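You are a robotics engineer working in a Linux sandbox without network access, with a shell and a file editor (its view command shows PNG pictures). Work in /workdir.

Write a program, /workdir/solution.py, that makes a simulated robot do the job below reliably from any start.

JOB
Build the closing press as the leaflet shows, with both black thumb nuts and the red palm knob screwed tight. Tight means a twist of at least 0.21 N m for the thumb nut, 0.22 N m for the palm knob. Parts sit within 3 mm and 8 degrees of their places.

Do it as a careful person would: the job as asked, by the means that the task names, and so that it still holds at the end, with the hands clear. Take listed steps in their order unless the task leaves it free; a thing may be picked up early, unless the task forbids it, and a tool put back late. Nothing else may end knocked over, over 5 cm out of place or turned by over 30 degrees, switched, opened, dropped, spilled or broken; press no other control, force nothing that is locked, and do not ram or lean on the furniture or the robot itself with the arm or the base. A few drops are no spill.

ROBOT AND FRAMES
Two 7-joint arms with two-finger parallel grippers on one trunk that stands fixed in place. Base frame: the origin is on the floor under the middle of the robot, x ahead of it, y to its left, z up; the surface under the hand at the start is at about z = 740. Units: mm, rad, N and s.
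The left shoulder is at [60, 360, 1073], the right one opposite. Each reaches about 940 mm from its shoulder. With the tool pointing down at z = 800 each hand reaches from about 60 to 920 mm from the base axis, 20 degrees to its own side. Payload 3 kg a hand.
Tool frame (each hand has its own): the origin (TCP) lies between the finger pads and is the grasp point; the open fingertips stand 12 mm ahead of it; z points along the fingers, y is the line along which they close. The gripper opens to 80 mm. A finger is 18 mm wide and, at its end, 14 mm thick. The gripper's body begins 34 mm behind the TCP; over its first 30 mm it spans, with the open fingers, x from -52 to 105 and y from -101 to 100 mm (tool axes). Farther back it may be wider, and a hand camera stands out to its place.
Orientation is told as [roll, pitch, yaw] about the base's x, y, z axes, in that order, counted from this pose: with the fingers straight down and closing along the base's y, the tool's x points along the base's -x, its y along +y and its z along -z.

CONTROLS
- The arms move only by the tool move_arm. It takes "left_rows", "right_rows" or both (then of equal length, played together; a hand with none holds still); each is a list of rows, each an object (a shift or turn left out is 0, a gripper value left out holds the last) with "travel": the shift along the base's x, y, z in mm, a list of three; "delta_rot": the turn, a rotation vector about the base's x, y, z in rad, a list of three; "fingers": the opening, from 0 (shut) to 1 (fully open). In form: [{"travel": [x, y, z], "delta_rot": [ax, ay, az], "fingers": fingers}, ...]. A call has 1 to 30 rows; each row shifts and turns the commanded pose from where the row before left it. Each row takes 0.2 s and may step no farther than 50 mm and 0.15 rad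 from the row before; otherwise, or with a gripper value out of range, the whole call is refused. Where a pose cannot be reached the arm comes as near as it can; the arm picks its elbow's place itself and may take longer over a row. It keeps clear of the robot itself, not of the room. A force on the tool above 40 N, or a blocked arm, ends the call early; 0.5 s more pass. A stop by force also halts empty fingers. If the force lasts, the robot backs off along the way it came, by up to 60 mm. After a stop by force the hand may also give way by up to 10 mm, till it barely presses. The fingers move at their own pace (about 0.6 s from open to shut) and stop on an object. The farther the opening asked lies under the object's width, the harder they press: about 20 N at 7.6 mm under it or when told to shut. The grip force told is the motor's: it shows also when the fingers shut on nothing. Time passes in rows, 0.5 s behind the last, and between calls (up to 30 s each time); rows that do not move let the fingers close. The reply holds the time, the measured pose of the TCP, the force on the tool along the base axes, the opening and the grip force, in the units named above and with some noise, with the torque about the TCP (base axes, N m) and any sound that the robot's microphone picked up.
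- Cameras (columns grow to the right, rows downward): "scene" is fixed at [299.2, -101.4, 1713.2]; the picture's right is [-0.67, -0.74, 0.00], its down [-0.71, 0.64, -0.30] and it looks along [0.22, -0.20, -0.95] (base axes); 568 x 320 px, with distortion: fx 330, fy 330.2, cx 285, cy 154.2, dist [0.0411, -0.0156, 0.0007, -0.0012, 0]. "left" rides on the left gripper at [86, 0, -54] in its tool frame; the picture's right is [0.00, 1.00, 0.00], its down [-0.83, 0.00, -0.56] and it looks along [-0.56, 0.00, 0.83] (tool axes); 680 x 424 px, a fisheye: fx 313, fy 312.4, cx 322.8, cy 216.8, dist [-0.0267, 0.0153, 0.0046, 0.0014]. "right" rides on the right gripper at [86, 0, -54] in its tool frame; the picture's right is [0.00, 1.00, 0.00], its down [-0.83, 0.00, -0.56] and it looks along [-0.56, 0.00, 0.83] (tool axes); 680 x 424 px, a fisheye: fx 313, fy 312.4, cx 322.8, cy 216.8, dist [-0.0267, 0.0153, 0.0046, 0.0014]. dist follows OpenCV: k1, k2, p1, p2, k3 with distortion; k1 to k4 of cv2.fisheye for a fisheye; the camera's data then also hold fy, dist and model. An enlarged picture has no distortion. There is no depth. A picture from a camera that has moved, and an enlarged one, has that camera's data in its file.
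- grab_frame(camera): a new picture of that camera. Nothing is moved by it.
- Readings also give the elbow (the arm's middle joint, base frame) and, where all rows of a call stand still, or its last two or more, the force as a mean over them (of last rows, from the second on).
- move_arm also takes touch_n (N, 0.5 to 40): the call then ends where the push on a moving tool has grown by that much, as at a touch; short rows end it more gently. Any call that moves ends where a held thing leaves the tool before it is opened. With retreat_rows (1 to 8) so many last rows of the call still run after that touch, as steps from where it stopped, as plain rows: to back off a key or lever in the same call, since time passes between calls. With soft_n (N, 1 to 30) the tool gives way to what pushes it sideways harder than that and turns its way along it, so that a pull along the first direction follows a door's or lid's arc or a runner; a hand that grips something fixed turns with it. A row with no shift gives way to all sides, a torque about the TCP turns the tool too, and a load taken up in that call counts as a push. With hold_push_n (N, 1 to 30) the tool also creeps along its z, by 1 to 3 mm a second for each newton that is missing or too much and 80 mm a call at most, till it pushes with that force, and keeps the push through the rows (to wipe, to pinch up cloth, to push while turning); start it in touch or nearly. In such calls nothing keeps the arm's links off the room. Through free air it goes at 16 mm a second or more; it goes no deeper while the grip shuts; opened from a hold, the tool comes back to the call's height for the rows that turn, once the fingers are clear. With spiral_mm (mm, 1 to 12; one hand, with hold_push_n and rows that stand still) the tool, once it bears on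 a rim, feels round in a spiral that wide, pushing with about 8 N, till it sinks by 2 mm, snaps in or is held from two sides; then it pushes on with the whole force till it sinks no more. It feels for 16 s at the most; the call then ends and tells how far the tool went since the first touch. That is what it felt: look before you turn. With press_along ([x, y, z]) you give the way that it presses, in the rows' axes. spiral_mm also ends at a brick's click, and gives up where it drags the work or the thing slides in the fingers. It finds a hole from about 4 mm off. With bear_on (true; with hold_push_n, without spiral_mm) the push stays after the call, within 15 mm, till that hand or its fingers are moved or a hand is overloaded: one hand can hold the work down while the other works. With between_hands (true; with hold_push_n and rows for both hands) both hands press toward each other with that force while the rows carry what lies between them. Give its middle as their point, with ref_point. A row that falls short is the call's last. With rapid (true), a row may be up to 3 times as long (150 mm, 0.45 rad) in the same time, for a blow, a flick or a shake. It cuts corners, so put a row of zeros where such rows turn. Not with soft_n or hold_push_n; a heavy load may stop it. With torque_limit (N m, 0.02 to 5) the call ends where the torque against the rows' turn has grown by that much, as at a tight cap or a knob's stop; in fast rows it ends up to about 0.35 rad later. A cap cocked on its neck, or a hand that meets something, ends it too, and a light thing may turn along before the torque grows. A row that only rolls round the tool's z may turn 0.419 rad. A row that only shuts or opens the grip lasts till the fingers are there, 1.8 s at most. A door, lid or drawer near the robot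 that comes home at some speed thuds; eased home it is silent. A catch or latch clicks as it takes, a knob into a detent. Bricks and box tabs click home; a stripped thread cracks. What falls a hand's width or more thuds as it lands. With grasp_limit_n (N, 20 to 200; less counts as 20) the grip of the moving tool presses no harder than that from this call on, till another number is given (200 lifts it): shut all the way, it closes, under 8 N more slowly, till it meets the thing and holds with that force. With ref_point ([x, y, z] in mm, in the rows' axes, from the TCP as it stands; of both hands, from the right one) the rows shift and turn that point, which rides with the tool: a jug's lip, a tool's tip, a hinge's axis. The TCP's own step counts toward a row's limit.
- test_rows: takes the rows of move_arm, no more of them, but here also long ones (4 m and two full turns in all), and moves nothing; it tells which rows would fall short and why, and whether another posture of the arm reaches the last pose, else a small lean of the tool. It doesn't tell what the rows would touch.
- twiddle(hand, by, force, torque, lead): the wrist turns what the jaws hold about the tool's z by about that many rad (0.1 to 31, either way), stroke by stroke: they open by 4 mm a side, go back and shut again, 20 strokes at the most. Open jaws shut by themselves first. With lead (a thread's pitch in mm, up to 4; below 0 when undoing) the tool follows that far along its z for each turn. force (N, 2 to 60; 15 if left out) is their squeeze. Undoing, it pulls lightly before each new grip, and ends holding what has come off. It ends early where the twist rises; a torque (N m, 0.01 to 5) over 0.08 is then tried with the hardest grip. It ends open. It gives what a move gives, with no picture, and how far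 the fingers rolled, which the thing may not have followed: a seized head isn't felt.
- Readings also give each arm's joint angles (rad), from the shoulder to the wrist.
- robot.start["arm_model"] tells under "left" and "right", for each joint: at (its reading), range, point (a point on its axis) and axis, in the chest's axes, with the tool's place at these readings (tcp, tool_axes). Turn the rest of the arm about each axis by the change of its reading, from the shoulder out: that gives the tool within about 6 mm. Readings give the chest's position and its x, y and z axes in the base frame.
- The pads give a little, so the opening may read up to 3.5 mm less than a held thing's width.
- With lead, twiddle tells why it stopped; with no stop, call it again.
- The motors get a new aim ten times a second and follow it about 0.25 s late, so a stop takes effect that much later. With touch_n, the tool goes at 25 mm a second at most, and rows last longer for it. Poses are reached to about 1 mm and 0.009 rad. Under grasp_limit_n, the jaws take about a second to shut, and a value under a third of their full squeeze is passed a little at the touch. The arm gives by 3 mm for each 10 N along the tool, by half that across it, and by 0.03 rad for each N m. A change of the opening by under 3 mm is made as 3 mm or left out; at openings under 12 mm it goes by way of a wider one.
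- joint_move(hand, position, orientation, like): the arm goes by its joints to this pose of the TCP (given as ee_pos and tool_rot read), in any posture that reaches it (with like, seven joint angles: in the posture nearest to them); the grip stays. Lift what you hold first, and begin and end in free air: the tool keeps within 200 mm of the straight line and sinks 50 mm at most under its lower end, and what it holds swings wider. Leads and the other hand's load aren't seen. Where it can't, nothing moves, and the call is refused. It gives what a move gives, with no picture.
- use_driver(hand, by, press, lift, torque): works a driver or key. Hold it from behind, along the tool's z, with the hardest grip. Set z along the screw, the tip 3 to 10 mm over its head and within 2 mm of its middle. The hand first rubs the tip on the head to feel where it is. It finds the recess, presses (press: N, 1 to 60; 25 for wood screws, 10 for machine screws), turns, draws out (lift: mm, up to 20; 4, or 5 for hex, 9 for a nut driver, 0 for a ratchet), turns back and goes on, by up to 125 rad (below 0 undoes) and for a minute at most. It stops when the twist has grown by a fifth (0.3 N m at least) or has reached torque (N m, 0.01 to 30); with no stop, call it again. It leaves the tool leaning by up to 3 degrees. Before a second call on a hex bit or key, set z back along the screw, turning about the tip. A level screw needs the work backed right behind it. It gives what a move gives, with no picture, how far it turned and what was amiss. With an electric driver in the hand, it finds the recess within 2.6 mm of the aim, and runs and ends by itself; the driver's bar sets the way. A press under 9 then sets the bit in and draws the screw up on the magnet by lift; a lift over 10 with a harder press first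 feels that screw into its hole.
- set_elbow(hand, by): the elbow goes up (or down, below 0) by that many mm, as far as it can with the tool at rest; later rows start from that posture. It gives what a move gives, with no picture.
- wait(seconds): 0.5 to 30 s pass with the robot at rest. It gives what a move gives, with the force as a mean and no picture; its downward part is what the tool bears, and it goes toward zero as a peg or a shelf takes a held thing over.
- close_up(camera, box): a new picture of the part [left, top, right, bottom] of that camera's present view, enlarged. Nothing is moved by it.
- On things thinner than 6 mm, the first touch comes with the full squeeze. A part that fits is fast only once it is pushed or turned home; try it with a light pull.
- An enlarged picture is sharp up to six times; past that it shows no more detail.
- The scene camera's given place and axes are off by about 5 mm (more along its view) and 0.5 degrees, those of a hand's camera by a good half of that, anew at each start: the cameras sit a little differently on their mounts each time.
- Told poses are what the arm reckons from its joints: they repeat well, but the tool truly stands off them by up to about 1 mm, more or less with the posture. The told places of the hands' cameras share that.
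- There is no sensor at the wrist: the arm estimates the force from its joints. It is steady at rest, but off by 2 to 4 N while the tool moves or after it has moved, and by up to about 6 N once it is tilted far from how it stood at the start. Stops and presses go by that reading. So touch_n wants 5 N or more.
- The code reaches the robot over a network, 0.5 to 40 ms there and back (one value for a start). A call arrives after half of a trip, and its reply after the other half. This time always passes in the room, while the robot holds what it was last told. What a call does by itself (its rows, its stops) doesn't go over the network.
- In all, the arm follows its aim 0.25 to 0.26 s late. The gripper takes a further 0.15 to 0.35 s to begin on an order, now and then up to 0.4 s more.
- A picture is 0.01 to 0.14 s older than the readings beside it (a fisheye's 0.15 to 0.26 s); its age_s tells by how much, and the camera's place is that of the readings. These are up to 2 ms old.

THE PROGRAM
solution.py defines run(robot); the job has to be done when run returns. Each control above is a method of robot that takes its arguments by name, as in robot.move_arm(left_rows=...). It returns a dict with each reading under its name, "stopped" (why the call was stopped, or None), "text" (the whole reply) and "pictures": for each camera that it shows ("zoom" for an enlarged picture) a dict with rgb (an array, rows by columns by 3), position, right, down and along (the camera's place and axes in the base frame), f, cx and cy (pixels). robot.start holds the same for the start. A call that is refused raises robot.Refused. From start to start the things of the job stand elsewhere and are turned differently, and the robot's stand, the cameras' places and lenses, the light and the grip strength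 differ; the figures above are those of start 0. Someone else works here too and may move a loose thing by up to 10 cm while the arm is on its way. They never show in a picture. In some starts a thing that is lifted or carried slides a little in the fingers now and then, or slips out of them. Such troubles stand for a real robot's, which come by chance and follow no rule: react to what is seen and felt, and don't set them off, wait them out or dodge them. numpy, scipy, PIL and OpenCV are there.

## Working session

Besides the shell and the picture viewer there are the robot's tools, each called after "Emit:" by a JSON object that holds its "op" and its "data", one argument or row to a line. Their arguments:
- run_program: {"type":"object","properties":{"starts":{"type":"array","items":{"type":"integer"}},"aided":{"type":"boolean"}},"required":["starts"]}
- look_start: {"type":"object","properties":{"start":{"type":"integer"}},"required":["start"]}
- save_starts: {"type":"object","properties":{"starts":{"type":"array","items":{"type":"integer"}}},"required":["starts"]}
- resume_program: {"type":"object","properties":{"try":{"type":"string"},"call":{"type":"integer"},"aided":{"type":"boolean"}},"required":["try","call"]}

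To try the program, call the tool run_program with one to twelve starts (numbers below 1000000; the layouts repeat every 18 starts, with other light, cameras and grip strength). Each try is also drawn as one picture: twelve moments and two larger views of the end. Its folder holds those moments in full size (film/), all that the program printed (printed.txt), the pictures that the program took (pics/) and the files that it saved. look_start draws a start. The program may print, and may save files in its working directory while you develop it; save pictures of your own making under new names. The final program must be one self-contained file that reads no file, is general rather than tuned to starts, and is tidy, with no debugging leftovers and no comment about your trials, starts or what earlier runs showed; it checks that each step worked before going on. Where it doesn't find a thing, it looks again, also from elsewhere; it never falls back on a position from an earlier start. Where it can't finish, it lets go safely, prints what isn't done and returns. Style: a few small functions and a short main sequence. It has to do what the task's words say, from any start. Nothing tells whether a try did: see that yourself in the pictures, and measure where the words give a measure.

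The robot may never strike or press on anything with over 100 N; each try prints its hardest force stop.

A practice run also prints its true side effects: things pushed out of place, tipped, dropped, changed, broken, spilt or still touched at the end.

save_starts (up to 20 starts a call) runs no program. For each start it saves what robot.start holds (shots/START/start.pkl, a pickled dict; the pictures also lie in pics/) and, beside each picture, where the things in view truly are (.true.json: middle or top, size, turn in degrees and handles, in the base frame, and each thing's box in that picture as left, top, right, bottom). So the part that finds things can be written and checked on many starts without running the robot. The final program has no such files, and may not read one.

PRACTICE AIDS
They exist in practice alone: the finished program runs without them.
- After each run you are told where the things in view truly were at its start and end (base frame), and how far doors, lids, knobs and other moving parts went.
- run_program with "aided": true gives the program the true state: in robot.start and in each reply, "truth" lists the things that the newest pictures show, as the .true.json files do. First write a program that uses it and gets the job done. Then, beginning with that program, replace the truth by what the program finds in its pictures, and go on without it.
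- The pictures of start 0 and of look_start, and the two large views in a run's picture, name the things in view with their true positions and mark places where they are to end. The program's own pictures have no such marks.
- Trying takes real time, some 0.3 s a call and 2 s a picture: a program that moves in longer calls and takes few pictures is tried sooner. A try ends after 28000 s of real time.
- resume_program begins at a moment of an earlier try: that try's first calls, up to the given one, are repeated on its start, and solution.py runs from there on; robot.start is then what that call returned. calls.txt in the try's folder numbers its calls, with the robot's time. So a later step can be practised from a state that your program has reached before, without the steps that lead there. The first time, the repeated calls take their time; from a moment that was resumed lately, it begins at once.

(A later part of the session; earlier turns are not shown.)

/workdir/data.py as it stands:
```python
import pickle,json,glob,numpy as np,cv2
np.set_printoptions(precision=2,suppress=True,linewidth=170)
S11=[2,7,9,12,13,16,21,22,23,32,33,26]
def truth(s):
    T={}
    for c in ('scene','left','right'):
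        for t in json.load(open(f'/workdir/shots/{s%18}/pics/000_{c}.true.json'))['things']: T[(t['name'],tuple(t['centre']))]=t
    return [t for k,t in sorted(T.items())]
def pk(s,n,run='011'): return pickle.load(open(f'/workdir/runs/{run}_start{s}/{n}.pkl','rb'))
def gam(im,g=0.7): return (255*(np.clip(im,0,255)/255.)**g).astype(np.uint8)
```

```bash
cd /workdir && cat sol_flip.py && cat devrun.py && cat bench.py ev.py
```

```text
import sys,pickle; sys.path.insert(0,'/workdir')
import numpy as np, press as P, devrun
def snaps(job,tag,pose):
    st=[np.r_[pose[:2]+66*P.heading(y)[:2],1005,y,0.3] for y in P.bearing(pose)+np.array([1.45,0,2.5])]
    y=P.bearing(pose)+0.8
    V=job.views_from([min(st,key=P.strain),np.r_[pose[:2],935,y,0],np.r_[pose[:2],935,y+1,0]],(P.NUT,pose))
    print('SNAP',tag,[v.n for v in V],pose.tolist())
def turn(job,part,kind):
    """turns a part as if it were of this kind; gives the spot"""
    job.loose=[o for o in job.loose if o is not part]; part=(kind,part[1]); job.loose.append(part)
    for spot in job.free_spots(part,kind.turned):
        if plan:=job.plan([part],kind.turned,spot):
            job.take(*plan[:3]); job.set_down(plan[3]); job.arm.unwind()
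            seen=job.identify(kind.turned,spot); print('TURNED',kind.name,'spot',spot,'seen',seen and (seen[0].name,seen[1]))
            pose=spot.copy()
            if seen: pose[:2]=seen[1][:2]
            job.loose.append((kind.turned,pose)); snaps(job,'after '+kind.name,pose); return job.loose[-1]
    print('NO TURN',kind.name); raise P.Failed('no turn')
def run(robot):
    r=devrun.instrument(P,robot,held_pics=True); job=P.Job(r)
    P.park_left(r); job.find_base(); job.survey()
    nuts=sorted([p for p in job.loose if p[0] is P.NUT],key=lambda p:abs(np.linalg.norm(p[1][:2]-P.SHOULDER[:2])-500))
    try:
        snaps(job,'upright',nuts[0][1])
        part=turn(job,nuts[0],P.UPTURNED_NUT)
        job.survey(); job.loose=[o for o in job.loose if np.linalg.norm((o[1]-part[1])[:2])>20]+[part]
        job.clutter=job.clutter[np.linalg.norm(job.clutter[:,:2]-part[1][:2],axis=1)>30]
        part=turn(job,part,P.LYING_NUT)
    except P.Failed as e: print('HARNESS',e); job.put_back()
    try:
        flat=[p for p in job.loose if p[0] is (P.BAR if int(robot.start['right_ee_pos'][0])%2 else P.PLATE)][0]
        other=min([p for p in job.loose if p[0] is P.NUT],key=lambda p:np.linalg.norm((p[1]-nuts[1][1])[:2]))
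        goal=flat[1]+np.r_[(18 if flat[0] is P.BAR else 52)*P.heading(flat[1][3])[:2],flat[0].edges[0,2],0]
        if plan:=job.plan([other],P.NUT,goal):
            job.take(*plan[:3]); job.set_down(plan[3]); print('PERCHED',flat[0].name,goal)
    except P.Failed as e: print('HARNESS',e); job.put_back()
    job.survey()
# dev wrapper: logs everything that press.py does
import sys,os,time,pickle,traceback
import numpy as np
np.set_printoptions(precision=2,suppress=True,linewidth=200)
T0=time.time()
class R:
    def __init__(s,robot): s.r=robot; s.start=robot.start; s.Refused=robot.Refused; s.n=0; s.t=0; s.last=robot.start
    def __getattr__(s,name):
        f=getattr(s.r,name)
        def g(**k):
            if time.time()-T0>4200: raise TimeoutError('dev real-time guard')
            try: o=f(**k)
            except s.Refused as e: print('   REFUSED',name,e); raise
            s.n+=1; s.t=o.get('time_s',s.t)
            if name in('move_arm','twiddle','wait','joint_move','set_elbow') and 'right_ee_pos' in o:
                s.last=o
                kk={a:b for a,b in k.items() if 'rows' not in a and a!='hand'}
                extra={a:b for a,b in o.items() if not a.startswith(('left_','right_','chest')) and a not in('text','pictures','time_s','stopped','truth')}
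                print('   #%d t%.0f %s%s%s -> %s rot%s F%s T%s op%.1f gf%.0f el%s %s %s'%(s.n,s.t,name[:5],len(k.get('right_rows',[])),kk or '',np.array(o['right_ee_pos']),np.array(o['right_tool_rot']),np.round(o['right_ft_force'],0),np.array(o['right_torque']),o['right_opening'],o['right_grip_force'],np.round(o['right_elbow']),o['stopped'] or '',extra or ''))
            elif name=='test_rows' and 'every row' not in o['text']: print('   #%d test_rows'%s.n,o['text'][:200].replace('\n',' '))
            return o
        return g
def instrument(P,robot,held_pics=True):
    sys.stdout=open('log.txt','w',buffering=1)
    r=R(robot); n=[0]; V0=P.View.__init__
    def vi(s,picture,mount,hidden):
        pickle.dump((picture,mount,hidden),open('v%03d.pkl'%n[0],'wb')); s.n=n[0]; n[0]+=1; V0(s,picture,mount,hidden)
    P.View.__init__=vi
    f0=P.fit; nf=[0]
    def fit(views,edges,guess,reach,*a,**k):
        o=f0(views,edges,guess,reach,*a,**k)
        name=[q.name for q in list(vars(P).values())+P.FALLEN if isinstance(q,P.Kind) and q.edges is edges] or ['?']
        pickle.dump(([v.n for v in views],name[0],edges,guess,reach,a,k,o),open('f%03d.pkl'%nf[0],'wb'))
        print('  fit f%03d'%nf[0],name[0],'v%d-%d'%(views[0].n,views[-1].n),o[0][:4],'d',(o[0][:4]-guess)*[1,1,1,57.3],'q %.2f'%o[1]); nf[0]+=1; return o
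    P.fit=fit
    m0=P.measure
    def measure(views,kind,guess,reach,*a,**k):
        P.fit=f0
        try:
            o=m0(views,kind,guess,reach,*a,**k); k.pop('need',0); p=f0(views,kind.edges,guess,reach,*a,**k)[0]
            q=[f0([v],kind.edges,p,1.2)[1] for v in views]
        finally: P.fit=fit
        pickle.dump(([v.n for v in views],kind.name,kind.edges,guess,reach,a,k,(p,np.mean(q))),open('f%03d.pkl'%nf[0],'wb'))
        print('  meas f%03d'%nf[0],kind.name,'v%d-%d'%(views[0].n,views[-1].n),p,'d',(p-guess)*[1,1,1,57.3],'q',np.array(q),'NONE' if o is None else ''); nf[0]+=1; return o
    P.measure=measure
    def wrap(name):
        m=getattr(P.Job,name)
        def show(a):
            if isinstance(a,P.Kind): return a.name
            if isinstance(a,(tuple,list)): return '('+' '.join(show(b) for b in a)+')'
            if isinstance(a,P.Grip): return 'Grip(%.0f,%.1f,%.1f,%.2f)'%(a.width,a.tips,a.along,a.turn)
            if isinstance(a,np.ndarray) and a.size>8: return 'arr'
            return str(a)
        def w(s,*a,**k):
            print(('STEP' if name=='build_in' else ' >'+name),'t%.0f #%d'%(r.t,r.n),show(a)); t=time.process_time()
            try: o=m(s,*a,**k)
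            except P.Failed as e: print(' FAILED',name,e); raise
            if o is not None or name in('plan','identify'): print(' <'+name,show(o),'cpu %.1f'%(time.process_time()-t))
            if name=='survey':
                print(' loose',show(s.loose)); print(' missing',show(s.missing))
                pickle.dump((s.base,s.mount,[(k.name,p) for k,p in s.loose],s.clutter),open('survey%s.pkl'%('' if s.surveys==1 else s.surveys),'wb'))
            return o
        setattr(P.Job,name,w)
    for name in 'find_base survey identify hollow plan take set_down put_back shift prepare jog over_place lower screw seated build_in'.split():
        if hasattr(P.Job,name): wrap(name)
    if held_pics:
        c0=P.Job.check_grip; nh=[0]
        def cg(s,kind,grip):
            pic=r.close_up(camera='right',box=[173,124,473,424])['pictures']['zoom']
            pickle.dump((pic,s.mount,kind.name,(grip.width,grip.tips,grip.along,grip.turn),s.arm.pose,s.arm.tool,s.arm.opening,r.t),open('h%03d.pkl'%nh[0],'wb'))
            print('  held h%03d'%nh[0],kind.name,s.arm.opening); nh[0]+=1
            return c0(s,kind,grip)
        P.Job.check_grip=cg
    return r
def main(P,robot,**k):
    r=instrument(P,robot,**k)
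    try: P.run(r); print('END t%.0f'%r.t)
    except TimeoutError: print('CRASH timeout')
    except Exception: print('CRASH',traceback.format_exc()); raise

def probe(P,job,kind):
    """loosening torque curve"""
    a=job.arm; r=job.robot
    a.fingers(0); T=[]
    for i in range(14):
        o=r.r.move_arm(right_rows=[{"delta_rot":[0,0,0.02 if i else 0]},{},{}]); r.n+=1
        T.append((o['right_tool_rot'][2],o['right_torque'][2]))
    a.take(o); T=np.array(T); print('PROBE',kind.name,'gf',o['right_grip_force'],'op',o['right_opening'],'ang',(np.unwrap(T[:,0])-T[0,0]).round(3).tolist(),'T',T[:,1].tolist())
    a.take(r.twiddle(hand="right",by=31,force=20,torque=P.TWIST,lead=1.25))
# survey datasets: (dir, view numbers, base, mount, truth things or None)
from ev import *
import re,os
def surveys(d):
    """list of (first view, steps done, pkl name)"""
    L=open(d+'/log.txt').read().split('\n'); out=[]; k=0; inside=False
    for l in L:
        if l.startswith(' >survey'): k+=1; inside=True
        m=re.match(r'  fit f\d+ .* v(\d+)-(\d+)',l)
        if inside and m and int(m[2])-int(m[1])==15: out.append((int(m[1]),'survey%s.pkl'%('' if k==1 else k))); inside=False
    return out
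def get(d,k):
    v0,name=surveys(d)[k]; base,mount,loose,cl=pickle.load(open(f'{d}/{name}','rb'))
    return [load(d,i,mount) for i in range(v0,v0+16)],base,mount,loose
def fallen(d): return pickle.load(open(d+'/dropped.pkl','rb'))[1]
import sys,glob,importlib
from data import *
import press as P
KINDS={k.name:k for k,_,_ in P.STEPS}
def load(d,i,mount=None):
    p,m,h=pickle.load(open(f'{d}/v{i:03d}.pkl','rb')); return P.View(p,m if mount is None else mount,h)
def report(s,base,loose):
    T=truth(s); B=[t for t in T if t['name']=='press base'][0]; out=[]; worst=0
    for name,p in loose:
        c=[np.hypot(*(p[:2]-t['centre'][:2])) for t in T if t['name']==name]
        if name=='palm knob': out.append('knob %s'%p[:2]); continue
        if min(c)>4: out.append('BAD %s %s'%(name,p[:2]))
        else: worst=max(worst,min(c))
    print(s,'base err',base[:2]-B['centre'][:2],'z %.2f yaw %.2f'%(base[2],(np.degrees(base[3])-B['yaw']+90)%180-90),'n',len(loose),'worst %.1f'%worst,out)
if __name__=='__main__':
    ims=[]
    for d in sorted(glob.glob('runs/012_*')):
        s=int(d.split('start')[1]); base,mount,loose,cl=pickle.load(open(d+'/survey.pkl','rb'))
        report(s,base,loose); print('    mount',mount*[1,1,1,1e3,1e3,1e3],len(cl))
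        C=[load(d,i,mount) for i in range(3,9)]
        per=np.array([P.fit([v],P.BASE.edges,base,1.5)[0]-base for v in C]); print('    per view',(per*[1,1,1,57.3]).T[[0,1,3]].round(1).tolist())
        im=np.zeros((300,410,3),np.uint8); o=base[:2]-[300,390]
        col=cv2.applyColorMap(np.clip((cl[:,2]-740)*255/140,0,255).astype(np.uint8),cv2.COLORMAP_TURBO)[:,0]
        for q,c in zip(cl,col): cv2.circle(im,tuple(((q[:2]-o)/2).astype(int)[::-1].tolist()),1,c.tolist(),-1)
        for name,p in loose+[('base',base)]:
            for q in P.tops(KINDS.get(name,P.BASE),p): cv2.circle(im,tuple(((q[:2]-o)/2).astype(int)[::-1].tolist()),0,(255,255,255),-1)
        ims.append(im)
    ims.append(0*ims[0])
    cv2.imwrite('pics/t.png',np.vstack([np.hstack(ims[3*i:3*i+3]) for i in range(3)]))
```

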